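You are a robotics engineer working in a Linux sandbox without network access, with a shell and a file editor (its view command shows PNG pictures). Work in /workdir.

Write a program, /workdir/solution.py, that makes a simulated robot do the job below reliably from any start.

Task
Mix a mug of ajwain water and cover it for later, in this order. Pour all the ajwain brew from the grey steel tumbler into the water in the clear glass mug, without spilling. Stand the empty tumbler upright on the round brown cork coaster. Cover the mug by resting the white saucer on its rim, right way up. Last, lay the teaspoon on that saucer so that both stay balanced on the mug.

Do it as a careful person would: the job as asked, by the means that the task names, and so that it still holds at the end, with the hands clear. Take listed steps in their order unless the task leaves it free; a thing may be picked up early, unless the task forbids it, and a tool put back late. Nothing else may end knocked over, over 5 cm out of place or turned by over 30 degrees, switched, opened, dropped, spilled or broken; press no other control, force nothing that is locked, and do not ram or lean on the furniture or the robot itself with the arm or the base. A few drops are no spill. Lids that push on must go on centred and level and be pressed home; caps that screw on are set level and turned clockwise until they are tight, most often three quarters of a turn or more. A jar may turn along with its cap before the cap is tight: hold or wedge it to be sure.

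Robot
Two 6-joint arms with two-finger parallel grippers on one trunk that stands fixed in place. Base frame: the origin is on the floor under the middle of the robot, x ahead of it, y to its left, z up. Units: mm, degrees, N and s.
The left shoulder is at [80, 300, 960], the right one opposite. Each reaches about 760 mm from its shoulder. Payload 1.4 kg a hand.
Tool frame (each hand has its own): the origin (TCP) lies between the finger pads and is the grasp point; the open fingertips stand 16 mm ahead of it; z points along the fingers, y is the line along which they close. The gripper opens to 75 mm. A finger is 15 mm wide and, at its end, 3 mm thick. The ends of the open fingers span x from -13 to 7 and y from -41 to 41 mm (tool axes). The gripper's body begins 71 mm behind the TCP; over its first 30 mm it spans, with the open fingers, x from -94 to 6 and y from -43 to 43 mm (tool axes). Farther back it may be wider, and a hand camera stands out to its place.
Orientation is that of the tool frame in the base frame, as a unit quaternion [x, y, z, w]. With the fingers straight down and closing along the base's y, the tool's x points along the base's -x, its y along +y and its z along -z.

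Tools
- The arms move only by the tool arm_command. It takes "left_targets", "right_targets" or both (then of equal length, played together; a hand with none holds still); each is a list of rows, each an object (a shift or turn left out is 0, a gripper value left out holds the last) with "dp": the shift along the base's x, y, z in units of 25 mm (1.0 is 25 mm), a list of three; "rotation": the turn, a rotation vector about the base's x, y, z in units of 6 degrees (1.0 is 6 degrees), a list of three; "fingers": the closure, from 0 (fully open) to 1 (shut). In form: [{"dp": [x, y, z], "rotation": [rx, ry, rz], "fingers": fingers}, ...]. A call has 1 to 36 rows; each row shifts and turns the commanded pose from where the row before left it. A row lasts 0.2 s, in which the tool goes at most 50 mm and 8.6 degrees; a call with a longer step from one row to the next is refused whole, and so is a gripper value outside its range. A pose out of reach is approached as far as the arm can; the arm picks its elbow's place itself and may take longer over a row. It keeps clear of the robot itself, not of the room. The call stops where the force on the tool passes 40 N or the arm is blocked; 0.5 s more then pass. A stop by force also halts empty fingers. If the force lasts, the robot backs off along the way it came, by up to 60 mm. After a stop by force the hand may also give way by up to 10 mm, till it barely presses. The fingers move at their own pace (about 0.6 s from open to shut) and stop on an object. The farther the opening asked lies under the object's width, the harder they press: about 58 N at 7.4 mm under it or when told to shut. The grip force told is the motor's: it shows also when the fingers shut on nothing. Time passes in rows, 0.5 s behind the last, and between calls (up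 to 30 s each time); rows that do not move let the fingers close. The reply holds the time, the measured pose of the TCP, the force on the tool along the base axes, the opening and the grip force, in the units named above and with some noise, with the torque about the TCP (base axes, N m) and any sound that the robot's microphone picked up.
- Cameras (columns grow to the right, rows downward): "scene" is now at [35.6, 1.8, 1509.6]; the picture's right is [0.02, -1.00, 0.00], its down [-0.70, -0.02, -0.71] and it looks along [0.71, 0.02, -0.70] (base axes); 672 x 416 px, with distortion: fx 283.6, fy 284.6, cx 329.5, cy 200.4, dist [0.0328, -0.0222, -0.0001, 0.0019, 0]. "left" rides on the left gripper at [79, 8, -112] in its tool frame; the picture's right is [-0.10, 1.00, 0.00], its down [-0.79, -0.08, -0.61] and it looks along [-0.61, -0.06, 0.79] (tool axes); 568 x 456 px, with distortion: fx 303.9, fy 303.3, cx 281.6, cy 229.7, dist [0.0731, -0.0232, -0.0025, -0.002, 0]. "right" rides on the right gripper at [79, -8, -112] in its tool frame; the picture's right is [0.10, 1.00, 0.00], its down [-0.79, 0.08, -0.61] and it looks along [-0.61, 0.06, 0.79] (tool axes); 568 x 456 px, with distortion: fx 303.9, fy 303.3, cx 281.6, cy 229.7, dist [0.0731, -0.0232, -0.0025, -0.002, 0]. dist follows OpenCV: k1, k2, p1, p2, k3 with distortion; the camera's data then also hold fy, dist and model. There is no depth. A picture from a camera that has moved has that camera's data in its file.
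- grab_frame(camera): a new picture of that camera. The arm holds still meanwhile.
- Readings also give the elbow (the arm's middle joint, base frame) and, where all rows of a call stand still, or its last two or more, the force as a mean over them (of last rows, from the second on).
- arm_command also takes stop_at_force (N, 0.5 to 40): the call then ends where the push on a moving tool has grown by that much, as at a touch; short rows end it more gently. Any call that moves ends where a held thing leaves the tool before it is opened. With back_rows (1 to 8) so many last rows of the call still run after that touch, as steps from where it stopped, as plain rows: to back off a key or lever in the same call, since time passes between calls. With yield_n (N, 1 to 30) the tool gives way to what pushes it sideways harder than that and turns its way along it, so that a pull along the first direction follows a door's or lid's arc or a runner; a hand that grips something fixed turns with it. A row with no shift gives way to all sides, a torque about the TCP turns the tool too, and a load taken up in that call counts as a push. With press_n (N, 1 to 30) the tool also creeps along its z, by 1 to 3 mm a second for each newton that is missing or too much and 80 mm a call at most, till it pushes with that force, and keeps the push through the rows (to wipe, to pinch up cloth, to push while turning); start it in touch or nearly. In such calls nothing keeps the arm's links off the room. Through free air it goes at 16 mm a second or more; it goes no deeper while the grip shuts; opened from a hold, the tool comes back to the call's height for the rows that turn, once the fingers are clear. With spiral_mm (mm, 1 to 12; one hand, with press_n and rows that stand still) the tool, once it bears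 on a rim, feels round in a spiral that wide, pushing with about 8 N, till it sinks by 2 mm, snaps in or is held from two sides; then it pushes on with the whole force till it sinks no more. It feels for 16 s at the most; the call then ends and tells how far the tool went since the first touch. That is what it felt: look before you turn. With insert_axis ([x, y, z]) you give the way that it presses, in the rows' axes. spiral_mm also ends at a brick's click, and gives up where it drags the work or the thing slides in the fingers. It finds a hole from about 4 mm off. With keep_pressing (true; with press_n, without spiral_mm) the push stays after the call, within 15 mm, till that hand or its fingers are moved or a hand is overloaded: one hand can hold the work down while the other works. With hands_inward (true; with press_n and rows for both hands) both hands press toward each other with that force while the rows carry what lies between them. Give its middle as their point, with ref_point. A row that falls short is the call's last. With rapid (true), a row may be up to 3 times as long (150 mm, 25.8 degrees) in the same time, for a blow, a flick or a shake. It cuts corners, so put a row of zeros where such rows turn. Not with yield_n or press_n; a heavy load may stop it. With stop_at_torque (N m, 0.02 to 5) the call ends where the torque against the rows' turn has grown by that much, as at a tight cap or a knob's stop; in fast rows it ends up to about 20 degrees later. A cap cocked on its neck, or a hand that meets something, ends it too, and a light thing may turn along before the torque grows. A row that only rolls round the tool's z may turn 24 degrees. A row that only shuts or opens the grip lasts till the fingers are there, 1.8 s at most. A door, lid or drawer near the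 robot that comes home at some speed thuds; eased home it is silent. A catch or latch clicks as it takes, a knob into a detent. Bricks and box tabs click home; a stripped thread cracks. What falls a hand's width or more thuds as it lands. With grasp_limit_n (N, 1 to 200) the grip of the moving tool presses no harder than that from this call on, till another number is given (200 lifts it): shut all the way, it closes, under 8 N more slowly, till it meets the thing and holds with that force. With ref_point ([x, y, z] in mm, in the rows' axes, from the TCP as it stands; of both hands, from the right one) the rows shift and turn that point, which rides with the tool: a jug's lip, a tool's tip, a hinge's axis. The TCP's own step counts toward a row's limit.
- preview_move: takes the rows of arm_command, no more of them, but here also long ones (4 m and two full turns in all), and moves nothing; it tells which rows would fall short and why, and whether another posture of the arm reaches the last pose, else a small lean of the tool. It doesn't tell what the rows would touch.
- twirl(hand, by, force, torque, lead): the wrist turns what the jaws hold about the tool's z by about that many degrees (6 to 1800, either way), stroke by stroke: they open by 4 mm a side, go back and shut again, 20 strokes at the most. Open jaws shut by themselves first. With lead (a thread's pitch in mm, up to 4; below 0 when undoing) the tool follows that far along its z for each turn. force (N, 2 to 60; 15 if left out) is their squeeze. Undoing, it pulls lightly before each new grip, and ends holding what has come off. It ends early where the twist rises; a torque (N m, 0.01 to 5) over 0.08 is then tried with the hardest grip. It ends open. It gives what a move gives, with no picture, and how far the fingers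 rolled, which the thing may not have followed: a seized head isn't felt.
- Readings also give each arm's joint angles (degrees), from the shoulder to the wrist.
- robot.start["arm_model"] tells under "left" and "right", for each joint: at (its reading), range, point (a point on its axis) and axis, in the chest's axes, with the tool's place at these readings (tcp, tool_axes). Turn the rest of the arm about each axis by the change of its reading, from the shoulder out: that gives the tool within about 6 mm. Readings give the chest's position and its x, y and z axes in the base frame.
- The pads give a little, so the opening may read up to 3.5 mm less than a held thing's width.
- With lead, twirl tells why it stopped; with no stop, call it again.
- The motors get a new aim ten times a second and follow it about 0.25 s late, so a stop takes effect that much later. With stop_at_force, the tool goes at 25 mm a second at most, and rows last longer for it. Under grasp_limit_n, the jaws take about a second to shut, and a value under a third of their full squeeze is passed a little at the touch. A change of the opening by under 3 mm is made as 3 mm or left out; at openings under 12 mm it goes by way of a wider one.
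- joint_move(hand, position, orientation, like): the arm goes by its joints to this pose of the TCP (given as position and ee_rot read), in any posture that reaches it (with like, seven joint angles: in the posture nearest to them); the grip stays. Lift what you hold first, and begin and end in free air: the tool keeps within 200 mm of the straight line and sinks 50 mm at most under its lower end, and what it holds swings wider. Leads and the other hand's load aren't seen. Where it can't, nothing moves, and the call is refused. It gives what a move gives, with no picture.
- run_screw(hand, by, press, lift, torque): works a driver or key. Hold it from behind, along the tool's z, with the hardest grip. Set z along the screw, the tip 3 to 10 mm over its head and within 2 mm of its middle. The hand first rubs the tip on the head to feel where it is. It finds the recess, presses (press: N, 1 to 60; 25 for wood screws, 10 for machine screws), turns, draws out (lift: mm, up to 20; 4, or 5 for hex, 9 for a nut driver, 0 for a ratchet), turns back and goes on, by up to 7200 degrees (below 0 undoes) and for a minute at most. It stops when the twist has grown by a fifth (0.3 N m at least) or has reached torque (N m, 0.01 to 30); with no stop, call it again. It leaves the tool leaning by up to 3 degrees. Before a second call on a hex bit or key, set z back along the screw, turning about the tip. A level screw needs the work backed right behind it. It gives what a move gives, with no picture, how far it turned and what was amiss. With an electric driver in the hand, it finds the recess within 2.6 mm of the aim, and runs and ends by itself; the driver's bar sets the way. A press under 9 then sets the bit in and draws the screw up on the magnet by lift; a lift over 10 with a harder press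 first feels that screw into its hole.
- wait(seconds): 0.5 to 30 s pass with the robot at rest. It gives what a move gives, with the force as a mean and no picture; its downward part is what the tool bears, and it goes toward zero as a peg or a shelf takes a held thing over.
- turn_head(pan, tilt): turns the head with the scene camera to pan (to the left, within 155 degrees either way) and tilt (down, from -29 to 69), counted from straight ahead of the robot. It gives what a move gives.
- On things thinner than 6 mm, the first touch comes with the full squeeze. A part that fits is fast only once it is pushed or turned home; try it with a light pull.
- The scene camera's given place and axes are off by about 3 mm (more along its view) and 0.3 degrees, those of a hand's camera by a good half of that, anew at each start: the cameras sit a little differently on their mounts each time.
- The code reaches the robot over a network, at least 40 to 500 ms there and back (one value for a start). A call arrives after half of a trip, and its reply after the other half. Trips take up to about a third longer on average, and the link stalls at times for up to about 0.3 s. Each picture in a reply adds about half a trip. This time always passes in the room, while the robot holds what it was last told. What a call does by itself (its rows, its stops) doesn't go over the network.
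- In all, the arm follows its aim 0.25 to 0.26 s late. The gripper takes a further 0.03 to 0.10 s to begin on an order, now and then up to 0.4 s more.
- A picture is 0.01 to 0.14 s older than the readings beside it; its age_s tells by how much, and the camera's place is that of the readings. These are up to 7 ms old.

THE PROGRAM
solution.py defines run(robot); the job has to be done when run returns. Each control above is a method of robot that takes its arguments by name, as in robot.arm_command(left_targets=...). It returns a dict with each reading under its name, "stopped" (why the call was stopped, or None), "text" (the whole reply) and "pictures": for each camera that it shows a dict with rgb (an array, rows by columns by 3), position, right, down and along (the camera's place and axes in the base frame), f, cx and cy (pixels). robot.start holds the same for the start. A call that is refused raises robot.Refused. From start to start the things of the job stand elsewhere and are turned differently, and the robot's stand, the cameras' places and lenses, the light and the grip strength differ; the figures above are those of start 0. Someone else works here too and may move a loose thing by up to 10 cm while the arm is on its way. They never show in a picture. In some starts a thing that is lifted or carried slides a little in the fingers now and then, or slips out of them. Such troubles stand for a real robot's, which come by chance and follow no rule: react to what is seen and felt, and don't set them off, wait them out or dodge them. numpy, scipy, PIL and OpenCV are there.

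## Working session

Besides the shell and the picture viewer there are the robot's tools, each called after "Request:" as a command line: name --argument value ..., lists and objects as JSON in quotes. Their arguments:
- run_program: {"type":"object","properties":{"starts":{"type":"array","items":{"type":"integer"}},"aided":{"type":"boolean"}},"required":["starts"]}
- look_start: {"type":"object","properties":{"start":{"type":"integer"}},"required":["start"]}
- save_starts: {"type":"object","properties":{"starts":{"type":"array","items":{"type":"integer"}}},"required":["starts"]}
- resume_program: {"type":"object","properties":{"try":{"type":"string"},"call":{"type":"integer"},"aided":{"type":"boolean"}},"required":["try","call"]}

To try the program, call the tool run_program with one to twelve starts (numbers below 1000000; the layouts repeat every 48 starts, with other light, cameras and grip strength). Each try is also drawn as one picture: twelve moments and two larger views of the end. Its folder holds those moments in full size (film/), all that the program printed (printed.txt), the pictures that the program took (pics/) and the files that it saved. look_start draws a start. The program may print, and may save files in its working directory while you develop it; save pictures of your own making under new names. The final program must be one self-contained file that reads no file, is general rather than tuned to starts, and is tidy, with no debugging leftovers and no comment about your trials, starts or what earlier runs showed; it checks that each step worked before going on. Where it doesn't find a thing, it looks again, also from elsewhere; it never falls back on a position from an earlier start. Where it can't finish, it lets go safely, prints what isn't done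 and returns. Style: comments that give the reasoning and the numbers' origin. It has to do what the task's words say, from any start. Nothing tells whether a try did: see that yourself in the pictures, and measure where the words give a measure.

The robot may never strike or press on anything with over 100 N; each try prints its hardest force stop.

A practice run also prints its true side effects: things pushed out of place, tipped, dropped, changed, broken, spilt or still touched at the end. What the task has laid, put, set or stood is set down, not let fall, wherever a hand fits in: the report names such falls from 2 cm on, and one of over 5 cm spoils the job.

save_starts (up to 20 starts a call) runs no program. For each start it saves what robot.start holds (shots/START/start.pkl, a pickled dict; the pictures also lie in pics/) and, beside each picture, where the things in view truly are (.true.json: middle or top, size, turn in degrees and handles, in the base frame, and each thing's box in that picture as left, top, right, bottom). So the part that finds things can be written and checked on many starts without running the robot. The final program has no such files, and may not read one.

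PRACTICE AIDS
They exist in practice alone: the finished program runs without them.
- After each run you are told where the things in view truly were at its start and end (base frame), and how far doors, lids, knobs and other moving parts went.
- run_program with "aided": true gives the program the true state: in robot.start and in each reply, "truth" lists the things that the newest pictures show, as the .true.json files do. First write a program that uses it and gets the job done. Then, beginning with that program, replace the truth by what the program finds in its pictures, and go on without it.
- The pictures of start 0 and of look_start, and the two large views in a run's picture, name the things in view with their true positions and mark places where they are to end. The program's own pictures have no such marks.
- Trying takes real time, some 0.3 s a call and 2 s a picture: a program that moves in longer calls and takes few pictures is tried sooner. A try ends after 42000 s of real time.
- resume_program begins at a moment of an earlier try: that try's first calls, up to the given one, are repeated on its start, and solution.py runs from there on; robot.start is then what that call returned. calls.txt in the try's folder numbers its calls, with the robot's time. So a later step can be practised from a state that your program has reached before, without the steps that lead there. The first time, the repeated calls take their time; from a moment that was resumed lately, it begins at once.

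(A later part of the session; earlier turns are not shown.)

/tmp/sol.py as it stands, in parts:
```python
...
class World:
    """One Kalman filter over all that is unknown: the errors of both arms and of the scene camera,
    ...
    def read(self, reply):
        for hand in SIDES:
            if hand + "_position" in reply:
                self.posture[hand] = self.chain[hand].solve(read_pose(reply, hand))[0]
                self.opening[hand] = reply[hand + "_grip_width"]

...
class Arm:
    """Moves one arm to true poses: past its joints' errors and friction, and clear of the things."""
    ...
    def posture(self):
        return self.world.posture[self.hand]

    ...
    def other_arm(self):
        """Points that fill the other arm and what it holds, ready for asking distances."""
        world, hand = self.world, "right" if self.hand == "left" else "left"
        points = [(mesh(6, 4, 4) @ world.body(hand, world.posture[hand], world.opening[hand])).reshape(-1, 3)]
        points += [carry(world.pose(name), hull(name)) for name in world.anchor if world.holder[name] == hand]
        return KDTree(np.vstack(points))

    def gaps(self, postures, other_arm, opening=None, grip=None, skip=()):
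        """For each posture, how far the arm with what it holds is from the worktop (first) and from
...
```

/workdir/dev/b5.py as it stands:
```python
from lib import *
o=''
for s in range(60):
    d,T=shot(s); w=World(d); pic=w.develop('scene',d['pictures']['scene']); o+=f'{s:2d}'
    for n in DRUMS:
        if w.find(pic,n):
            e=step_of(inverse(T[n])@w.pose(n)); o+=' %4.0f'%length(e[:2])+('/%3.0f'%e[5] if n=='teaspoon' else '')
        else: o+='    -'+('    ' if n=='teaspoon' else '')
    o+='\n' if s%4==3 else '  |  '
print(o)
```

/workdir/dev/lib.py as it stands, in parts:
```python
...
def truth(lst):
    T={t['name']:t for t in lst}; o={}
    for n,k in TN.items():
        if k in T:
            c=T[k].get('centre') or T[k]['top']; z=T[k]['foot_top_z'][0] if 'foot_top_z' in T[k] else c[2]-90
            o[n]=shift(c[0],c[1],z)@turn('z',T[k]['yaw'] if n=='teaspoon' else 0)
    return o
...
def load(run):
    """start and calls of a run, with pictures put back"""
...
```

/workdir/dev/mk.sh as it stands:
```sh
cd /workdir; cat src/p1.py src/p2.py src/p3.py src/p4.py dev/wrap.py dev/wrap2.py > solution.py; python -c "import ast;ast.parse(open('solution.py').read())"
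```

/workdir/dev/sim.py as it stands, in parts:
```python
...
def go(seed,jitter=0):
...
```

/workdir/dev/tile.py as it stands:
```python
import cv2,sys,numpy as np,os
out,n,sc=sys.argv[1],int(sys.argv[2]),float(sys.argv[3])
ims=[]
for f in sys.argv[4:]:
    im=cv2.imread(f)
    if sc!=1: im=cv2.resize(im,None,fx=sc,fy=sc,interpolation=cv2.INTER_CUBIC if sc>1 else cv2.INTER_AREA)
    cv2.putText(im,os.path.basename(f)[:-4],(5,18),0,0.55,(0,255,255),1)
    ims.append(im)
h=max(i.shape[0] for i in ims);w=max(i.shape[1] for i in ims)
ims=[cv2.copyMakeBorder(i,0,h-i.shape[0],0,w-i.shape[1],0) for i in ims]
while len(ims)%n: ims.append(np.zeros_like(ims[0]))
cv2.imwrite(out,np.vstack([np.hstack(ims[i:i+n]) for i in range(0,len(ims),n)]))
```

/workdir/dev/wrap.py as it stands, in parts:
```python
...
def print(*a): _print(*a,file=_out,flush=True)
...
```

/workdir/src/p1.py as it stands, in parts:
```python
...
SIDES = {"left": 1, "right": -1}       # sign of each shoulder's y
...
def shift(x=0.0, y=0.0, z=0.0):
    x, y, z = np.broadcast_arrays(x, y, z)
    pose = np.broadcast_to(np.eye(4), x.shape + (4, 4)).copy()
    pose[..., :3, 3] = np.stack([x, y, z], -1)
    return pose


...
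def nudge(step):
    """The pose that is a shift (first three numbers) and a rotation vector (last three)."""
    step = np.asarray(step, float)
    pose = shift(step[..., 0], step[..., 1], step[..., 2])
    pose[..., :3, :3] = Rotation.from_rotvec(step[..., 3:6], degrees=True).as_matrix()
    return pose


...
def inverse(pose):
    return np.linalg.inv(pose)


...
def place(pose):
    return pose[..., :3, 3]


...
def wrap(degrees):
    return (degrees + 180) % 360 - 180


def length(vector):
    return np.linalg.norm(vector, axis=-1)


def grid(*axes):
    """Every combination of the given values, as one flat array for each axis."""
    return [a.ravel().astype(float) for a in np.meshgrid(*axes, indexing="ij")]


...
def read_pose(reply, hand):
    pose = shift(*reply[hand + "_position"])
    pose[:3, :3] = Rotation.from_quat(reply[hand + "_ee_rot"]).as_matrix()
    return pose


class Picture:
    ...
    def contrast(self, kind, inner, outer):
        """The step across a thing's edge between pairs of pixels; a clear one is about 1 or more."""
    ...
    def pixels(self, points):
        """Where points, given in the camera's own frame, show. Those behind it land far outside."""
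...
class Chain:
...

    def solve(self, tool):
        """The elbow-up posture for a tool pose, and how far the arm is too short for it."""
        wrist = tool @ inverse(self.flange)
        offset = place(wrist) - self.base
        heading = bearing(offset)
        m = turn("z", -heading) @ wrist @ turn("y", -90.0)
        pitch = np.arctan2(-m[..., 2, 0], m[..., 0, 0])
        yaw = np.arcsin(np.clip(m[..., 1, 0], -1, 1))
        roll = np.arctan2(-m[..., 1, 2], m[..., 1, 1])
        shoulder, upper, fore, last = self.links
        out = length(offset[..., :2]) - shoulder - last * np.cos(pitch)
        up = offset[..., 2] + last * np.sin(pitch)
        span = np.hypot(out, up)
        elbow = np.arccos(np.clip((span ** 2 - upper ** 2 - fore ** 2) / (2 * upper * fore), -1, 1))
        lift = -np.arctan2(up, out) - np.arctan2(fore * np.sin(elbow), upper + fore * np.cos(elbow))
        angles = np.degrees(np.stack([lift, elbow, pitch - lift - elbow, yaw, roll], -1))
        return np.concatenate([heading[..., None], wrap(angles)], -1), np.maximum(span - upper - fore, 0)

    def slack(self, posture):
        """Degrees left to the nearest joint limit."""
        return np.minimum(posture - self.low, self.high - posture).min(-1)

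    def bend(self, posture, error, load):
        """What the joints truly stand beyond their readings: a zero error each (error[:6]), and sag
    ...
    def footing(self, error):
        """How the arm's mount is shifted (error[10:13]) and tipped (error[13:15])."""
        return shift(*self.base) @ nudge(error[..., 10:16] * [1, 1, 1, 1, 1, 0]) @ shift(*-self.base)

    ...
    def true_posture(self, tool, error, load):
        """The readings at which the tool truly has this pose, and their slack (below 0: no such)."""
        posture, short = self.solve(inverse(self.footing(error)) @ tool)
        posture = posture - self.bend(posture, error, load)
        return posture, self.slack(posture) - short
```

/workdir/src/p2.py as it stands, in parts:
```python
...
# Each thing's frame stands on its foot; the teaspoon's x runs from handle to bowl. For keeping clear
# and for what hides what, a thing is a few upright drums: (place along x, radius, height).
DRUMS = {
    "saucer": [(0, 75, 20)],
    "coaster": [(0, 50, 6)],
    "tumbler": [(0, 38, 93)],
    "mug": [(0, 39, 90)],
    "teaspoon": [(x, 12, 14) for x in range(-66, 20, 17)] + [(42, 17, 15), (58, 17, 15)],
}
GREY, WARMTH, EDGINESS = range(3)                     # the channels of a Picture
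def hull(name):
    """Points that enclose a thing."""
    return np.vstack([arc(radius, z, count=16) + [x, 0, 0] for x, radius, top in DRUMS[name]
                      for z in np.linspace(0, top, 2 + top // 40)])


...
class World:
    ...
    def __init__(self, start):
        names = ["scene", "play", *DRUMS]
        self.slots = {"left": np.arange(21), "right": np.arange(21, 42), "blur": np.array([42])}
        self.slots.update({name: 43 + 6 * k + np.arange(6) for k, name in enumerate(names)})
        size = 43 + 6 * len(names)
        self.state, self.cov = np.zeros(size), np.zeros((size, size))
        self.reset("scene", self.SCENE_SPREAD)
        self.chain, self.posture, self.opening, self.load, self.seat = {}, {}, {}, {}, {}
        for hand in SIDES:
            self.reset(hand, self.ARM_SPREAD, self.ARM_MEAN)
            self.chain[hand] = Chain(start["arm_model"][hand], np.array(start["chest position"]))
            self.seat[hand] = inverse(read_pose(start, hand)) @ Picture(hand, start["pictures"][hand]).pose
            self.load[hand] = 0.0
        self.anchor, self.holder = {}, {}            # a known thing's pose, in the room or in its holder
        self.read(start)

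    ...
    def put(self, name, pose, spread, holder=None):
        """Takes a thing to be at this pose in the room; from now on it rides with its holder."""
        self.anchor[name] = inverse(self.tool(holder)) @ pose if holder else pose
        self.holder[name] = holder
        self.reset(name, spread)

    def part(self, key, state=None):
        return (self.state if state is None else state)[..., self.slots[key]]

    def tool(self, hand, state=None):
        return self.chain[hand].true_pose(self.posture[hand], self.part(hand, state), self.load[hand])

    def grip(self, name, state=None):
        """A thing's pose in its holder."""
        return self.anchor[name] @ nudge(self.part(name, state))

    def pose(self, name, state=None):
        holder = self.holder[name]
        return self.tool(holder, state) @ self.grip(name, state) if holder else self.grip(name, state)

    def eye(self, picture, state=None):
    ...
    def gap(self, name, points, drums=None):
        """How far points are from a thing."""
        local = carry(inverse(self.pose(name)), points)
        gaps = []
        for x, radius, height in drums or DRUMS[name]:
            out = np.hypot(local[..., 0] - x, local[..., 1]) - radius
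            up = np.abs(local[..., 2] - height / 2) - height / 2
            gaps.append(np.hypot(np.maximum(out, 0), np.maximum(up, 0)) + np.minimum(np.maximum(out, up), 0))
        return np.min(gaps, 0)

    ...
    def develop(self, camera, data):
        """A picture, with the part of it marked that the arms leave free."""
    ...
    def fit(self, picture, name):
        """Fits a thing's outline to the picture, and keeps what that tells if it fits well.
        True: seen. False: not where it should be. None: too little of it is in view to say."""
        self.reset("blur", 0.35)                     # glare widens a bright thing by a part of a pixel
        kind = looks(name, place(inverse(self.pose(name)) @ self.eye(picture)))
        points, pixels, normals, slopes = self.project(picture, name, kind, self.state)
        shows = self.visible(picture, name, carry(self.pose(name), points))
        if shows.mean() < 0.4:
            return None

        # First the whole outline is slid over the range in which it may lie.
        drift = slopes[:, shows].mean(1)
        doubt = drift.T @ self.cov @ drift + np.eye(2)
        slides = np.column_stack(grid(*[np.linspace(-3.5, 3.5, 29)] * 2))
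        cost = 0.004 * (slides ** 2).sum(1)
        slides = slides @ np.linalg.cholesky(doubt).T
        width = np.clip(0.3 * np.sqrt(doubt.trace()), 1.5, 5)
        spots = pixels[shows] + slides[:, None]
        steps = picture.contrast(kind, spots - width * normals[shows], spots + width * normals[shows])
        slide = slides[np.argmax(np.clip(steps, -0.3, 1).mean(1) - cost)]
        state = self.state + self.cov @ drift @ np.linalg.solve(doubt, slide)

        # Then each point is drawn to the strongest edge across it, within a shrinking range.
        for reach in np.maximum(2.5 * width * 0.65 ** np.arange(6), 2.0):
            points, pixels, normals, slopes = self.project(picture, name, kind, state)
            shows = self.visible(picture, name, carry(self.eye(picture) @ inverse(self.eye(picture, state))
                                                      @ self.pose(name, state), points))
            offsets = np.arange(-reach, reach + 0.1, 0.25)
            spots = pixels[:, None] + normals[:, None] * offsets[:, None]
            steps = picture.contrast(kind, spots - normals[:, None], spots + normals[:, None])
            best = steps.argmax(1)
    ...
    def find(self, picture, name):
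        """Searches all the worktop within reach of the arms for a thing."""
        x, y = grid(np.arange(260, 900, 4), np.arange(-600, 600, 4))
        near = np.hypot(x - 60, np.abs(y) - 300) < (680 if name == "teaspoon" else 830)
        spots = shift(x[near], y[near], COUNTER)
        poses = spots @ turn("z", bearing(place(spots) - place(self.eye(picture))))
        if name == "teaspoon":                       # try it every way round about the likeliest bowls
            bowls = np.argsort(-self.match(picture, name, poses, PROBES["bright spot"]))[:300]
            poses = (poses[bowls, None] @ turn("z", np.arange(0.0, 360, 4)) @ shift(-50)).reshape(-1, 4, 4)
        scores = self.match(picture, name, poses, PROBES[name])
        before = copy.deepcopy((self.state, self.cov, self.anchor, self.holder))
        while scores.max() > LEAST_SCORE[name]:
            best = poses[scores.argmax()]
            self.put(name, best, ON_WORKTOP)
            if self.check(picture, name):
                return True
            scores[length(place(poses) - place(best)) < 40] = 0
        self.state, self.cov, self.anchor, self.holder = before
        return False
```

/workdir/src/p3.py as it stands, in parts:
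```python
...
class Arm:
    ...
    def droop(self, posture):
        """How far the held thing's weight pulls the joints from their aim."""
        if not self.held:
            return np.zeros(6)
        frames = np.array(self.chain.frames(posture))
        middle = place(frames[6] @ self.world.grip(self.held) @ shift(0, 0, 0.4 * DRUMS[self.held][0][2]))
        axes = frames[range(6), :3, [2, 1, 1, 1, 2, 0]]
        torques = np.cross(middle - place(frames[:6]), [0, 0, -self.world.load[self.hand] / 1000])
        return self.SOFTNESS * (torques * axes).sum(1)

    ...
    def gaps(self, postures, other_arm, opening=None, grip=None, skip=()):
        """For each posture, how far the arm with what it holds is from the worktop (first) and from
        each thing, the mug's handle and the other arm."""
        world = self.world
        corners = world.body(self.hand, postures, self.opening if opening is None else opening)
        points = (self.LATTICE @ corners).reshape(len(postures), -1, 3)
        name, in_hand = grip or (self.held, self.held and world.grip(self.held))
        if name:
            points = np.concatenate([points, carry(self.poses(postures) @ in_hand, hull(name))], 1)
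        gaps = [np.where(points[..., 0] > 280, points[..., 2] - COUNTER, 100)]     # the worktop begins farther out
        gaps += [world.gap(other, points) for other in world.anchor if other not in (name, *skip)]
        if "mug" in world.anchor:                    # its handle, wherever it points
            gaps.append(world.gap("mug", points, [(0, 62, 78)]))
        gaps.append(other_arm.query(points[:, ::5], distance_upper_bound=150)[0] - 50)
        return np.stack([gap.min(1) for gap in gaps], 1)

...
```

View /workdir/runs/011_start0/film.png

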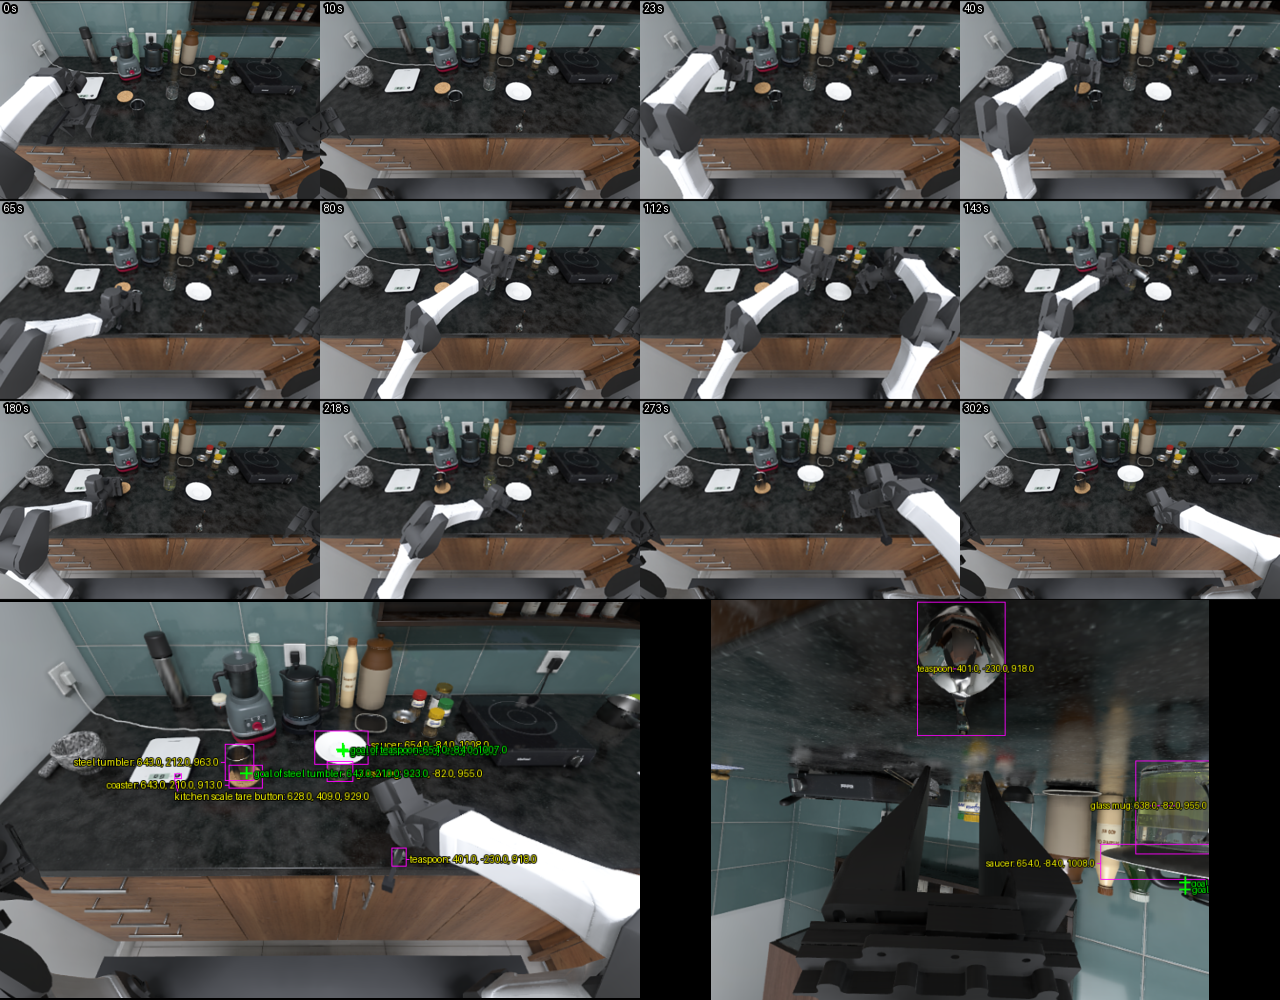

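```bash
cd /workdir; ls runs/011_start0/pics/*.png | xargs -n1 basename | tr '\n' ' '; cat runs/011_start0/printed.txt | head -20; tail -5 runs/011_start0/calls.txt
```

```text
000_left.png 000_right.png 000_scene.png 005_scene.png 006_scene.png 007_scene.png 008_scene.png 009_scene.png 015_left.png 017_left.png 022_left.png 026_left.png 029_left.png 032_left.png 036_left.png 038_left.png 041_left.png 042_left.png 045_left.png 046_left.png 047_scene.png 050_right.png 053_right.png 056_right.png 059_right.png 061_right.png 065_left.png 068_left.png 071_left.png 074_left.png 079_left.png 083_left.png 084_left.png 085_scene.png 087_left.png 089_left.png 091_left.png 095_left.png 100_left.png 103_left.png 108_left.png 110_left.png 112_left.png 114_left.png 116_left.png 117_left.png 123_left.png 125_left.png 127_left.png 130_left.png 137_right.png 139_right.png 140_scene.png 143_left.png    if not self.locate(name, arm):
           ~~~~~~~~~~~^^^^^^^^^^^
  File "solution.py", line 856, in locate
    raise Trouble(f"cannot find the {name}")
<run_path>.Trouble: cannot find the teaspoon

113 285.8 s arm_command
114 290.6 s arm_command
115 290.9 s grab_frame
116 297.1 s arm_command
117 301.9 s arm_command
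```

```bash
cd /workdir/runs/011_start0/pics; python ../../../dev/tile.py /workdir/dev/t.png 4 0.75 045_left.png 061_right.png 065_left.png 068_left.png 071_left.png 074_left.png 079_left.png 083_left.png 108_left.png 110_left.png 112_left.png 114_left.png 117_left.png 125_left.png 130_left.png 137_right.png
```

```text
(no output)
```

View /workdir/dev/t.png

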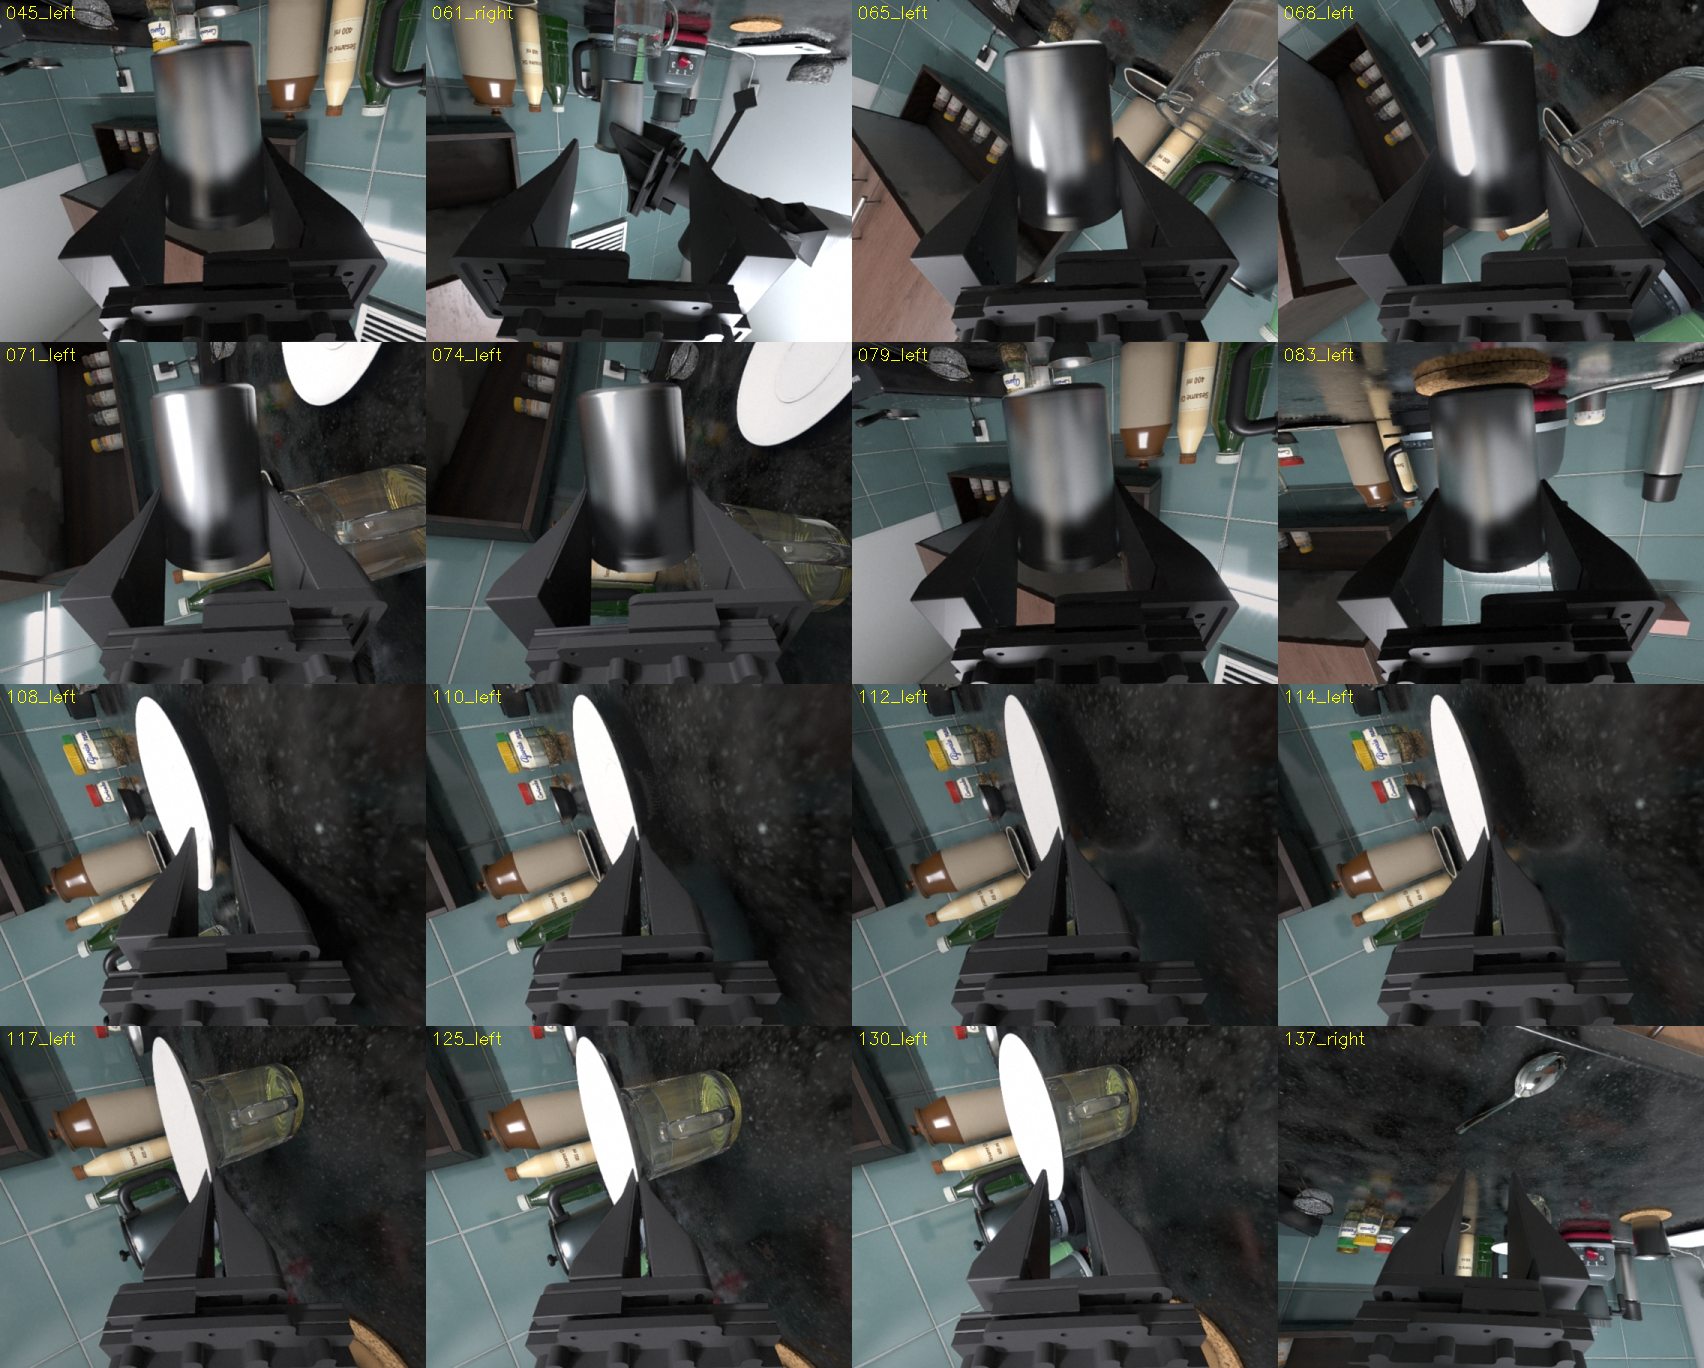

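```bash
cd /workdir; cat dev/b7.py; cd dev; python - <<'E'
from lib import *
s,log=load('011'); w=World(s)
print(w.chain['left'].low,w.chain['left'].high,w.chain['left'].links,w.chain['left'].base, place(w.chain['left'].flange))
cmd={h:read_pose(s,h) for h in SIDES}; prev={h:w.posture[h] for h in SIDES}
for i,(k,kw,r) in enumerate(log):
    if k!='arm_command': continue
    h='left' if 'left_targets' in kw else 'right'
    for row in kw[h+'_targets']:
        p=place(cmd[h])+25*np.array(row.get('dp',[0,0,0])); cmd[h]=nudge(np.r_[0,0,0,6*np.array(row.get('rotation',[0,0,0]))])@cmd[h]; cmd[h][:3,3]=p
    w.read(r); q=w.posture[h]
    if h=='left' and 30<i<131: print(i+1,len(kw[h+'_targets']),'q',np.round(q),'dq',np.round(q-prev[h],1),'lead',np.round(w.chain[h].solve(cmd[h])[0]-q,1),r[h+'_wrist_force'])
    prev[h]=q
E
```

```text
from lib import *
def leads(run):
    s,log=load(run); w=World(s); cmd={h:read_pose(s,h) for h in SIDES}; out=[]
    for i,(k,kw,r) in enumerate(log):
        if k!='arm_command': continue
        h='left' if 'left_targets' in kw else 'right'; ch=w.chain[h]; prev=[]
        for row in kw[h+'_targets']:
            prev.append(ch.solve(cmd[h])[0])
            p=place(cmd[h])+25*np.array(row.get('dp',[0,0,0])); cmd[h]=nudge(np.r_[0,0,0,6*np.array(row.get('rotation',[0,0,0]))])@cmd[h]; cmd[h][:3,3]=p
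        q0=w.posture[h]; w.read(r); q=w.posture[h]; F=ch.frames(q)
        ax=np.array([f[:3,k] for f,k in zip(F,(2,1,1,1,2,0))]); lev=(place(F[6])-np.array([place(f) for f in F[:6]]))/1000
        tq=(np.cross(lev,np.array(r.get(h+'_mean force',r[h+'_wrist_force'])))*ax).sum(1)+ax@np.array(r[h+'_ft_torque'])
        g=(np.cross(lev,[0,0,-1.])*ax).sum(1)
        out.append((i,h,ch.solve(cmd[h])[0]-q,tq,q-q0,g,w.opening[h],r))
    return out
if __name__=='__main__':
    np.set_printoptions(precision=2)
    o=leads(sys.argv[1])
    L=np.array([x[2] for x in o if x[1]=='left']);Tq=np.array([x[3] for x in o if x[1]=='left'])
    for j in range(6):
        p=np.polyfit(Tq[:,j],L[:,j],1); print(j,p,np.std(L[:,j]-np.polyval(p,Tq[:,j])))
    for x in o[:42]: print(x[0],x[1][0],'lead',x[2],'moved',np.round(x[4],1),'g',x[5][1:4],x[6])
[-173.   -178.      9.    -74.23  -88.   -118.  ] [148.    28.   161.24 101.77  88.   118.  ] [np.float64(20.000249998437525), np.float64(264.0182190683059), np.float64(252.23096558511608), np.float64(74.05805451716778)] [ 59.9 300.1 960. ] [ 43.93   0.03 166.27]
33 26 q [-42. -43.  28.  29.  10.  -6.] dq [-17.9  46.8 -86.1  36.4   8.8  -2.8] lead [ 0.2  0.8 -2.  -0.8 -0.5  0.3] [-6.8, 5.0, -4.7]
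48 21 q [-34. -40.  29.  28. -11. -41.] dq [  8.2   3.1   1.2  -0.4 -20.8 -34.8] lead [ 0.1 -1.3  0.1 -2.1 -0.5 -0.6] [3.5, -3.2, 0.5]
50 31 q [-30. -38.  35.  19. -22. -61.] dq [  4.    1.5   6.3  -9.3 -11.1 -20.1] lead [ 0.2  0.1 -0.4 -1.6 -0.4 -0.6] [-3.5, 1.3, -0.2]
52 31 q [-27. -36.  38.  11. -31. -83.] dq [  3.3   2.    2.3  -8.5  -8.4 -21.7] lead [ 0.2  1.  -1.3 -0.9 -0.7 -0.9] [-3.1, 1.0, -0.1]
54 32 q [ -24.  -32.   39.   -1.  -37. -108.] dq [  2.2   3.7   1.7 -11.9  -6.1 -25. ] lead [ 0.2  0.8 -0.4 -1.4 -0.3 -0.9] [0.5, 0.7, 0.4]
57 24 q [-31. -39.  33.  23. -18. -54.] dq [-6.8 -6.1 -6.  24.2 18.2 53.8] lead [-0.3 -1.2 -0.9 -0.5  0.2  0.1] [2.1, -1.4, -2.5]
58 24 q [-42. -41.  23.  32.   9.  -6.] dq [-11.   -2.   -9.8   9.6  27.7  48.1] lead [-0.2 -0.9  0.4 -1.7  0.5  0.4] [4.8, -4.3, 1.2]
60 20 q [-31. -74.  81.   8.   8.  -5.] dq [ 11.3 -33.1  57.5 -24.4  -1.1   0.9] lead [ 0.3 -1.  -0.1 -1.3 -0.2  0.2] [4.5, -4.2, 0.3]
61 20 q [ -9. -78. 107. -14.   1.  -2.] dq [ 22.   -4.1  26.4 -22.4  -6.9   2.4] lead [ 0.2  0.4 -0.1 -1.5 -0.3  0.2] [-0.2, -0.3, 0.5]
65 15 q [ -9. -66.  91. -10.   1.  -2.] dq [ -0.3  12.1 -16.4   4.3   0.3   0.3] lead [-0.1  0.6 -0.9 -0.7  0.2  0.2] [-4.6, 1.1, -1.2]
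67 7 q [ -9. -65.  92. -14.   1.  -2.] dq [ 0.3  1.   1.6 -3.6 -0.  -0.1] lead [ 0.1  0.8  0.1 -0.4 -0.4 -0.3] [-0.2, -1.1, 2.8]
69 3 q [ -9. -65.  92. -13.   1.  -2.] dq [ 0.   0.  -0.1  0.2 -0.1 -0.1] lead [ 0.1  1.1  0.4  0.3 -0.2 -0.2] [-0.3, -0.1, 2.8]
71 2 q [ -9. -65.  92. -13.   1.  -2.] dq [0. 0. 0. 0. 0. 0.] lead [ 0.1  1.1  0.4  0.3 -0.2 -0.2] [-1.5, -0.6, 3.2]
72 15 q [ -9. -77. 109. -17.   1.  -2.] dq [  0.1 -12.5  16.9  -4.   -0.2  -0.2] lead [-0.  -0.4  0.3 -0.8 -0.1 -0. ] [3.9, -0.5, -0.6]
75 2 q [ -9. -77. 110. -18.   1.  -2.] dq [-0.  -0.1  0.3 -0.5 -0.  -0.1] lead [ 0.  -0.3 -0.1 -0.3 -0.1  0. ] [2.8, -0.2, -0.6]
76 28 q [-50. -44.  30.  49.   4.  49.] dq [-41.   33.  -79.2  67.2   2.5  51.1] lead [-0.2  0.8 -0.5  0.4 -0.   0.3] [-1.2, 1.7, -0.4]
78 20 q [-48. -47.  47.  31.   7. -30.] dq [  1.9  -2.8  17.  -18.3   3.5 -78.4] lead [ 0.2 -0.5 -0.1 -0.4 -0.1 -0.2] [4.2, -5.0, 1.1]
79 20 q [-46. -46.  66.   8.  10. -98.] dq [  1.5   0.7  18.1 -22.7   2.5 -68.4] lead [-0.1  0.7  0.6 -1.   0.2 -0.2] [0.8, 0.7, 2.2]
81 11 q [-46. -36.  50.  12.   9. -98.] dq [  0.9  10.6 -15.1   3.7  -0.8   0.6] lead [ 0.2  1.1 -1.1  0.8 -0.3  0.3] [-3.0, 1.7, -0.9]
82 3 q [-46. -35.  50.  12.   9. -98.] dq [-0.2  0.2 -0.3  0.2  0.1  0.1] lead [ 0.   1.3 -1.1  0.8 -0.1 -0.1] [-4.7, 4.2, 1.7]
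83 3 q [-46. -35.  50.  12.   9. -98.] dq [ 0.2  0.4 -0.4  0.2 -0.2 -0.2] lead [ 0.2  1.1 -0.7  0.5 -0.2 -0.2] [-2.8, 2.2, 0.2]
85 2 q [-46. -35.  49.  12.   9. -98.] dq [ 0.   0.1 -0.5 -0.4  0.  -0.3] lead [ 0.2  1.  -0.2  0.9 -0.2  0.1] [-2.5, 2.7, -0.4]
87 9 q [-45. -37.  47.  17.   9. -98.] dq [ 0.2 -2.1 -2.   5.5 -0.2 -0. ] lead [ 0.1 -1.4 -2.7 -2.  -0.2 -0. ] [-1.5, 0.2, -4.7]
90 27 q [-28. -58.  64.  22.  -4. -90.] dq [ 17.5 -20.9  17.2   4.1 -12.9   7.6] lead [-0.2  0.1 -0.9 -3.5 -0.2 -0.3] [0.9, -0.7, -0.1]
93 6 q [-28. -55.  63.  19.  -4. -90.] dq [-0.4  2.7 -1.3 -2.8  0.5 -0. ] lead [-0.1  0.6 -1.8 -3.3 -0.2 -0.7] [-6.2, 3.7, -2.5]
94 3 q [-28. -55.  62.  20.  -4. -91.] dq [ 0.2  0.4 -1.   0.8 -0.1 -0.4] lead [ 0.2  0.6 -1.3 -2.5 -0.8 -0.4] [-5.2, 3.5, -2.1]
95 3 q [-28. -55.  63.  18.  -4. -91.] dq [-0.1  0.   0.8 -1.5 -0.3  0. ] lead [ 0.   0.5 -0.2 -2.3 -0.7  0.2] [0.9, -0.1, 0.3]
96 3 q [-28. -55.  62.  19.  -4. -90.] dq [ 0.2  0.1 -0.7  1.1 -0.1  0.3] lead [ 0.1  0.2 -1.1 -2.   0.1  0.1] [-10.6, 5.5, -4.2]
98 7 q [-28. -55.  65.  15.  -4. -91.] dq [-0.3 -0.   2.2 -3.7  0.2 -0.5] lead [-0.1  0.5 -0.1 -1.6  0.1 -0.2] [0.6, -0.3, 1.8]
100 3 q [-28. -55.  65.  15.  -4. -91.] dq [-0.   0.1  0.3 -0.   0.1  0.2] lead [-0.1  1.2  0.2  1.   0.3  0. ] [1.3, -0.5, 2.5]
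102 2 q [-28. -54.  65.  16.  -4. -91.] dq [ 0.1  0.2 -0.2  0.5 -0.1  0.2] lead [-0.2  1.   0.4  0.5  0.5 -0.2] [0.0, -0.5, 1.9]
103 11 q [-27. -65.  76.  15.  -5. -90.] dq [  0.6 -10.1  11.7  -1.2  -0.4   0.3] lead [ 0.2 -0.4 -0.4  0.1 -0.4  0.2] [4.8, -2.9, 0.0]
105 21 q [  7. -80.  79.  50.  -2. -50.] dq [ 34.3 -15.6   3.   35.6   3.   40.5] lead [-0.1 -0.4  0.1  0.2  0.3 -0.1] [3.2, 0.1, 1.1]
106 21 q [ 47. -99.  82.  91.   2.  -3.] dq [ 40.  -18.4   3.   41.2   3.6  47.2] lead [-0.1  0.  -0.   0.4  0.1 -0.1] [0.5, -0.5, 0.0]
113 20 q [  8. -75.  65.  77. -32.  29.] dq [-38.9  23.5 -17.3 -14.1 -33.6  31.4] lead [-0.5  1.3 -1.6 -0.1 -0.3  0. ] [-5.9, -0.4, -2.5]
114 20 q [-27. -53.  47.  65. -61.  56.] dq [-35.2  22.1 -17.6 -12.6 -29.2  26.8] lead [-0.1  1.2 -1.1  0.6 -0.8  0.7] [-3.1, 0.9, -0.6]
116 20 q [  7. -74.  64.  77. -32.  28.] dq [ 34.5 -21.3  17.   12.6  29.3 -27.5] lead [ 0.2 -0.4 -0.3  0.3  0.3 -0.2] [2.5, 0.2, 0.1]
117 20 q [ 47. -98.  82.  92.   2.  -2.] dq [ 39.7 -23.6  17.1  14.3  33.2 -30.6] lead [-0.3 -0.8  0.8  0.1  0.3 -0.8] [2.1, 2.2, 2.1]
```

```bash
cd /workdir/dev; cat > c1.py <<'E'
from sim import *
_tr=Arm.travel
def travel(self,pose,*a,**k):
    try: return _tr(self,pose,*a,**k)
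    except Trouble as e:
        oa=self.other_arm(); goal,sl=self.solve(pose)
        print(' TRAVEL',self.hand,self.held,'from',place(self.pose),self.posture.round(),self.chain.slack(self.posture).round(1),self.solve(self.pose)[1].round(1),'to',place(pose),goal.round(),sl)
        print('   ',list(self.world.anchor),self.gaps(np.stack([self.posture,goal]),oa).round().tolist())
        raise
Arm.travel=travel
for s in eval(sys.argv[1]): go(s)
E
(python c1.py "[4,10,11,24,38]" > /tmp/a.txt &  python c1.py "[41,35,34,37,40,43]" > /tmp/b.txt; wait); cat /tmp/a.txt /tmp/b.txt | cut -c1-330
```

```text
 TRAVEL left None from [ 584.3     2.72 1067.77] [-29. -39.   7.  69.  -0.  -0.] -1.5 -1.5 to [ 220.  480. 1050.] [ 48. -99.  81.  92.   0.   0.] 10.125840421519257
    ['saucer', 'coaster', 'tumbler', 'mug', 'teaspoon'] [[100.0, 33.0, 211.0, 170.0, 56.0, 30.0, 64.0, inf], [100.0, 543.0, 463.0, 440.0, 582.0, 536.0, 562.0, inf]]
4 6s 55 145 (20 11) tum:L0 (40 34 -80) (0 0) (0 0) sau:L0 (25 14) tea:L0 FAIL Trouble('no free way for the left arm') @park>travel>travel
 TRAVEL right None from [ 577.5   -91.13 1074.44] [ 18. -39.   1.  84.  16. -17.] -8.2 -8.2 to [ 220. -480. 1050.] [-48. -99.  81.  92.  -0.  -0.] 10.141372189288205
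    ['saucer', 'coaster', 'tumbler', 'mug', 'teaspoon'] [[100.0, 39.0, 181.0, 133.0, 58.0, 29.0, 70.0, inf], [100.0, 403.0, 544.0, 554.0, 442.0, 409.0, 424.0, inf]]
10 8s 62 173 (11 11) tum:L0 (32 24 -70) (0 0) (0 0) sau:R0 (1 1) tea:R16 FAIL Trouble('no free way for the right arm') @park>travel>travel
 TRAVEL left None from [ 560.16   22.46 1075.71] [-29. -38.   1.  81.  -0.  -0.] -8.2 -8.2 to [ 220.  480. 1050.] [ 48. -99.  81.  92.   0.   0.] 10.070807347256775
    ['saucer', 'coaster', 'tumbler', 'mug', 'teaspoon'] [[100.0, 41.0, 201.0, 160.0, 60.0, 29.0, 72.0, inf], [100.0, 491.0, 554.0, 536.0, 530.0, 484.0, 510.0, inf]]
11 6s 56 150 (11 11) tum:L0 (41 24 -70) (0 0) (2 0) sau:L0 (8 5) tea:L6 FAIL Trouble('no free way for the left arm') @park>travel>travel
 TRAVEL left None from [ 393.86  298.73 1030.01] [ -0. -63.  45. 108.   0.   0.] -6.3 -6.3 to [ 220.  480. 1050.] [ 48. -99.  81.  92.   0.   0.] 10.12485467571392
    [] [[100.0, inf], [100.0, inf]]
24 0s 1 2 FAIL Trouble('no free way for the left arm') @park>travel>travel
 TRAVEL right None from [ 588.28  -92.97 1074.77] [ 21. -38.   1.  82.   0.   0.] -8.2 -8.2 to [ 220. -480. 1050.] [-48. -99.  81.  92.  -0.  -0.] 10.127789126065352
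    ['saucer', 'coaster', 'tumbler', 'mug', 'teaspoon'] [[100.0, 40.0, 255.0, 225.0, 59.0, 29.0, 71.0, inf], [100.0, 410.0, 690.0, 700.0, 449.0, 420.0, 431.0, inf]]
38 7s 61 175 (11 11) tum:L0 (33 24 -70) (0 0) (3 0) sau:R0 (1 1) tea:R16 FAIL Trouble('no free way for the right arm') @park>travel>travel
 TRAVEL right None from [ 575.24  -80.19 1075.36] [ 19. -39.   1.  84.  18. -18.] -8.2 -8.2 to [ 220. -480. 1050.] [-48. -99.  81.  92.  -0.  -0.] 10.082314872445536
    ['saucer', 'coaster', 'tumbler', 'mug', 'teaspoon'] [[100.0, 40.0, 220.0, 181.0, 59.0, 28.0, 71.0, inf], [100.0, 461.0, 658.0, 668.0, 500.0, 448.0, 481.0, inf]]
41 7s 61 171 (11 11) tum:L0 (37 24 -70) (0 0) (0 0) sau:R0 (8 3) tea:R6 FAIL Trouble('no free way for the right arm') @park>travel>travel
 TRAVEL right None from [506.2  -60.01 968.66] [ 29. -33.   6.  98.  -9.  28.] -2.7 -2.8 to [ 442.93  -91.12 1036.58] [ 28. -70.  56.  73.   0.  -0.] 28.654804898987877
    ['saucer', 'coaster', 'tumbler', 'mug', 'teaspoon'] [[41.0, 70.0, 299.0, 276.0, 109.0, 27.0, 101.0, inf], [100.0, 187.0, 376.0, 354.0, 224.0, 95.0, 203.0, inf]]
35 7s 62 173 (23 23) tum:L1 (57 24 -80) (0 0) (0 0) sau:R0 (inf 27) tea:R14 (40 27) tea:R0 FAIL Trouble('no free way for the right arm') @lay_spoon>fetch>pick>pick>view>travel>travel
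 TRAVEL left saucer from [ 572.96 -161.75  958.23] [ -43.  -39.   49.   19.   21. -102.] 16.1 16.1 to [ 501.54   67.64 1044.  ] [-21. -84.  98.  13.  -6. -87.] 31.231810542652553
    ['saucer', 'coaster', 'tumbler', 'mug', 'teaspoon'] [[28.0, 150.0, 156.0, 47.0, 51.0, 24.0, inf], [100.0, 145.0, 92.0, 35.0, 163.0, 36.0, inf]]
34 7s 50 133 (71 11) tum:L0 (42 24 -70) (inf 220) (220 220) tum:L2 (21 0) sau:L1 FAIL Trouble('no free way for the left arm') @cover_mug>set_down>travel>travel
 TRAVEL left saucer from [ 581.07 -203.65  958.3 ] [ -48.  -21.   14.   40.   32. -110.] 5.0 5.0 to [427. 120. 955.] [ -32.  -96.  131.   -5.   28. -106.] 11.607097983005431
    ['saucer', 'coaster', 'tumbler', 'mug', 'teaspoon'] [[28.0, 144.0, 154.0, 39.0, 36.0, 19.0, inf], [25.0, 123.0, 134.0, 77.0, 84.0, 54.0, inf]]
37 7s 35 106 (26 11) tum:L1 (47 24 -80) (3 18) (70 0) sau:L1 FAIL Trouble('no free way for the left arm') @cover_mug>fetch>set_down>travel>travel
 TRAVEL left tumbler from [ 487.68  125.05 1007.3 ] [-22. -91. 117. -13.  -0.  -0.] 44.0 44.0 to [693.2   54.82 999.  ] [-21. -45.  54.   3.  -0.  -0.] 44.816226354786586
    ['saucer', 'coaster', 'tumbler', 'mug', 'teaspoon'] [[29.0, 189.0, 195.0, 63.0, 56.0, 40.0, inf], [21.0, 92.0, 15.0, 4.0, 82.0, 11.0, inf]]
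40 6s 35 98 (71 11) tum:L0 (42 24 -70) (inf 111) (111 111) tum:L2 FAIL Trouble('no free way for the left arm') @stand_tumbler>set_down>travel>travel
 TRAVEL right saucer from [ 503.43 -166.89  958.92] [  1. -75. 107.   2.  34.  69.] 48.7 48.7 to [ 393.19  -64.86 1044.  ] [  26. -104.  117.   15.    9.   86.] 32.38494485559437
    ['saucer', 'coaster', 'tumbler', 'mug', 'teaspoon'] [[28.0, 69.0, 77.0, 30.0, 22.0, 7.0, inf], [100.0, 117.0, 58.0, 35.0, 103.0, 36.0, inf]]
43 10s 52 157 (13 11) tum:L0 (32 24 -70) (2 2) (inf 0) sau:R0 (3 0) sau:R0 FAIL Trouble('no free way for the right arm') @cover_mug>set_down>travel>travel
```

```bash
cd /workdir; cp -r src src_v1; python - <<'E'
import re
def sub(f,a,b,n=1):
    s=open(f).read(); assert s.count(a)>=1,(f,a); assert n!=1 or s.count(a)==1,(f,a,s.count(a)); open(f,'w').write(s.replace(a,b))
p1,p2,p3='src/p1.py','src/p2.py','src/p3.py'
sub(p1,'''    def solve(self, tool):
        """The elbow-up posture for a tool pose, and how far the arm is too short for it."""''','''    def solve(self, tool, least_bend=0.0):
        """The elbow-up posture nearest to a tool pose, and how far the arm is too short for it."""''')
sub(p1,'''        elbow = np.arccos(np.clip((span ** 2 - upper ** 2 - fore ** 2) / (2 * upper * fore), -1, 1))
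''','''        straightest = np.cos(np.radians(least_bend))
        elbow = np.arccos(np.clip((span ** 2 - upper ** 2 - fore ** 2) / (2 * upper * fore), -1, straightest))
        short = np.maximum(span - np.sqrt(upper ** 2 + fore ** 2 + 2 * upper * fore * straightest), 0)
''')
sub(p1,"wrap(angles)], -1), np.maximum(span - upper - fore, 0)","wrap(angles)], -1), short")
sub(p1,"self.solve(inverse(self.footing(error)) @ tool)","self.solve(inverse(self.footing(error)) @ tool, self.low[2])")
sub(p1,'''        posture = posture - self.bend(posture, error, load)
        return posture, self.slack(posture) - short''','''        posture = posture - self.bend(posture, error, load)
        return posture, np.where(short > 0, -short, self.slack(posture))''')
sub(p2,"a thing is a few upright drums: (place along x, radius, height).","a thing is a few upright drums: (place along x, radius, bottom, top).")
sub(p2,'''    "saucer": [(0, 75, 20)],
    "coaster": [(0, 50, 6)],
    "tumbler": [(0, 38, 93)],
    "mug": [(0, 39, 90)],
    "teaspoon": [(x, 12, 14) for x in range(-66, 20, 17)] + [(42, 17, 15), (58, 17, 15)],
}''','''    "saucer": [(0, 75, 13, 20), (0, 50, 0, 13)],
    "coaster": [(0, 50, 0, 6)],
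    "tumbler": [(0, 38, 0, 93)],
    "mug": [(0, 39, 0, 90)],
    "teaspoon": [(x, 12, 0, 14) for x in range(-66, 20, 17)] + [(42, 17, 0, 15), (58, 17, 0, 15)],
}
HEIGHT = {name: drums[0][3] for name, drums in DRUMS.items()}''')
sub(p2,'''for x, radius, top in DRUMS[name]
                      for z in np.linspace(0, top, 2 + top // 40)])''','''for x, radius, bottom, top in DRUMS[name]
                      for z in np.linspace(bottom, top, 2 + top // 40)])''')
sub(p2,'''        for x, radius, height in drums or DRUMS[name]:''','''        for x, radius, bottom, top in drums or DRUMS[name]:''')
sub(p2,"up = np.abs(local[..., 2] - height / 2) - height / 2","up = np.maximum(local[..., 2] - top, bottom - local[..., 2])")
sub(p2,'''        """Takes a thing to be at this pose in the room; from now on it rides with its holder."""''','''        """Takes a thing to be at this pose in the room; from now on it rides with its holder. The
        spread is along and about the holder's axes, or else its own."""''')
sub(p2,'''        """A thing's pose in its holder."""
        return self.anchor[name] @ nudge(self.part(name, state))

    def pose(self, name, state=None):
        holder = self.holder[name]
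        return self.tool(holder, state) @ self.grip(name, state) if holder else self.grip(name, state)
''','''        """A held thing's pose in the tool frame."""
        return nudge(self.part(name, state)) @ self.anchor[name]

    def pose(self, name, state=None):
        if self.holder[name]:
            return self.tool(self.holder[name], state) @ self.grip(name, state)
        return self.anchor[name] @ nudge(self.part(name, state))

    def forget(self, name):
        self.anchor.pop(name, None)
        self.holder.pop(name, None)
''')
s=open(p2).read()
a=s.index("        # First the whole outline is slid"); b=s.index("        # Then each point is drawn")
s=s[:a]+'''        # First the outline is tried all over the three ways in which it is most in doubt.
        rows = (slopes * normals).sum(-1).T[shows]
        variances, modes = (part[..., -3:] for part in np.linalg.eigh(rows @ self.cov @ rows.T))
        ways = (self.cov @ rows.T @ modes / np.sqrt(variances)).T
        swings = np.sqrt(2 * variances / len(rows))  # pixels that the outline moves for one spread
        width = np.clip(0.3 * length(swings), 1.5, 5)
        counts = np.minimum(np.round(4.5 * swings / width), 14)
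        trials = np.column_stack(grid(*[np.arange(-count, count + 1) * 3.5 / (count + 0.3) for count in counts]))
        spots = pixels[shows] + np.tensordot(trials @ ways, slopes[:, shows], 1)
        steps = picture.contrast(kind, spots - width * normals[shows], spots + width * normals[shows])
        state = self.state + trials[np.argmax(np.clip(steps, -0.3, 1).mean(1) - 0.004 * length(trials) ** 2)] @ ways

'''+s[b:]
open(p2,'w').write(s)
sub(p2,'''        """Searches all the worktop within reach of the arms for a thing."""
        x, y = grid(np.arange(260, 900, 4), np.arange(-600, 600, 4))
        near = np.hypot(x - 60, np.abs(y) - 300) < (680 if name == "teaspoon" else 830)
''','''        """Searches the worktop for a thing: about where it last was, or else as far as the arms reach."""
        x, y = grid(np.arange(260, 900, 4), np.arange(-600, 600, 4))
        near = np.hypot(x - 60, np.abs(y) - 300) < (680 if name == "teaspoon" else 830)
        if name in self.anchor:                      # others move it by 10 cm; the teaspoon's bowl is 5 cm off
            near = length(np.column_stack([x, y]) - place(self.pose(name))[:2]) < 170
''')
sub(p3,"shift(0, 0, 0.4 * DRUMS[self.held][0][2])","shift(0, 0, 0.4 * HEIGHT[self.held])")
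sub(p3,"[(0, 62, 78)]","[(0, 62, 0, 78)]")
E
cat > dev/c2.py <<'E'
"""regression: fits over logged runs"""
from lib import *
for run in sys.argv[1:]:
    n=0;res={}
    s,log=load(run); w=World(s); T=truth(s['truth']); T.update(truth(next(r for k,_,r in log if k=='grab_frame')['truth']))
    for m in T: w.put(m,T[m],[3,3,.3,.1,.1,0])
    t=time.time(); out=[]
    for k,kw,r in log:
        if k=='grab_frame':
            pic=w.develop(kw['camera'],r['pictures'][kw['camera']]); o=''
            for m in ('saucer','coaster','tumbler','mug'):
                f=w.fit(pic,m); o+={True:m[0].upper(),False:'x',None:'.'}[f]
            out.append(o)
            if len(out)>=int(os.environ.get('N',14)): break
        elif isinstance(r,dict): w.read(r)
    print(run,' '.join(out),'%.1fs'%(time.time()-t))
E
cd dev; python c2.py 005 006_start0 006_start8 007_start4 007_start13 011; python b5.py | tail -8
```

```text
32    3    4    5    2    6/ -5  |  33    5    4    5    4    4/ -5  |  34    2    5    7    5    8/ -4  |  35    2    1    3    3    5/  3
36    3    4    6    3   11/  1  |  37    9   15    6   10   17/  2  |  38    5    5    8    7    7/ -2  |  39    3    2    1    3    5/  5
40    5    4    5    4    2/  4  |  41    7    2    3    3    3/ -5  |  42    6    7    6    6    4/ -1  |  43   12   10   10    6   10/  7
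44    -    3    4    2    6/  2  |  45    9    9   10    8   12/  0  |  46    6    7    5    6    8/  0  |  47    2    5    4    3    2/ -5
48    3    7    8    6   10/  0  |  49    5    1    4    2    9/ -6  |  50   10   10    5    9   19/  2  |  51    5    3    3    2   13/ -2
52    4    5    7    5    4/  0  |  53    6    7   10    7    3/  5  |  54    4    5    2    3    -      |  55    3    3    5    2    4/ -8
56    7   10    -    9   13/ -4  |  57    2    3    5    1    4/ -5  |  58    5    7    3    6    5/  4  |  59    9   11   13   10    4/  5
Traceback (most recent call last):
  File "/workdir/dev/c2.py", line 5, in <module>
    s,log=load(run); w=World(s); T=truth(s['truth']); T.update(truth(next(r for k,_,r in log if k=='grab_frame')['truth']))
          ~~~~^^^^^
  File "/workdir/dev/lib.py", line 34, in load
    s,log=pickle.load(open(run+'/log.pkl','rb')); files=sorted(f for f in glob.glob(run+'/pics/*.png') if not os.path.basename(f).startswith('000'))
    ^^^^^
ValueError: too many values to unpack (expected 2)
```

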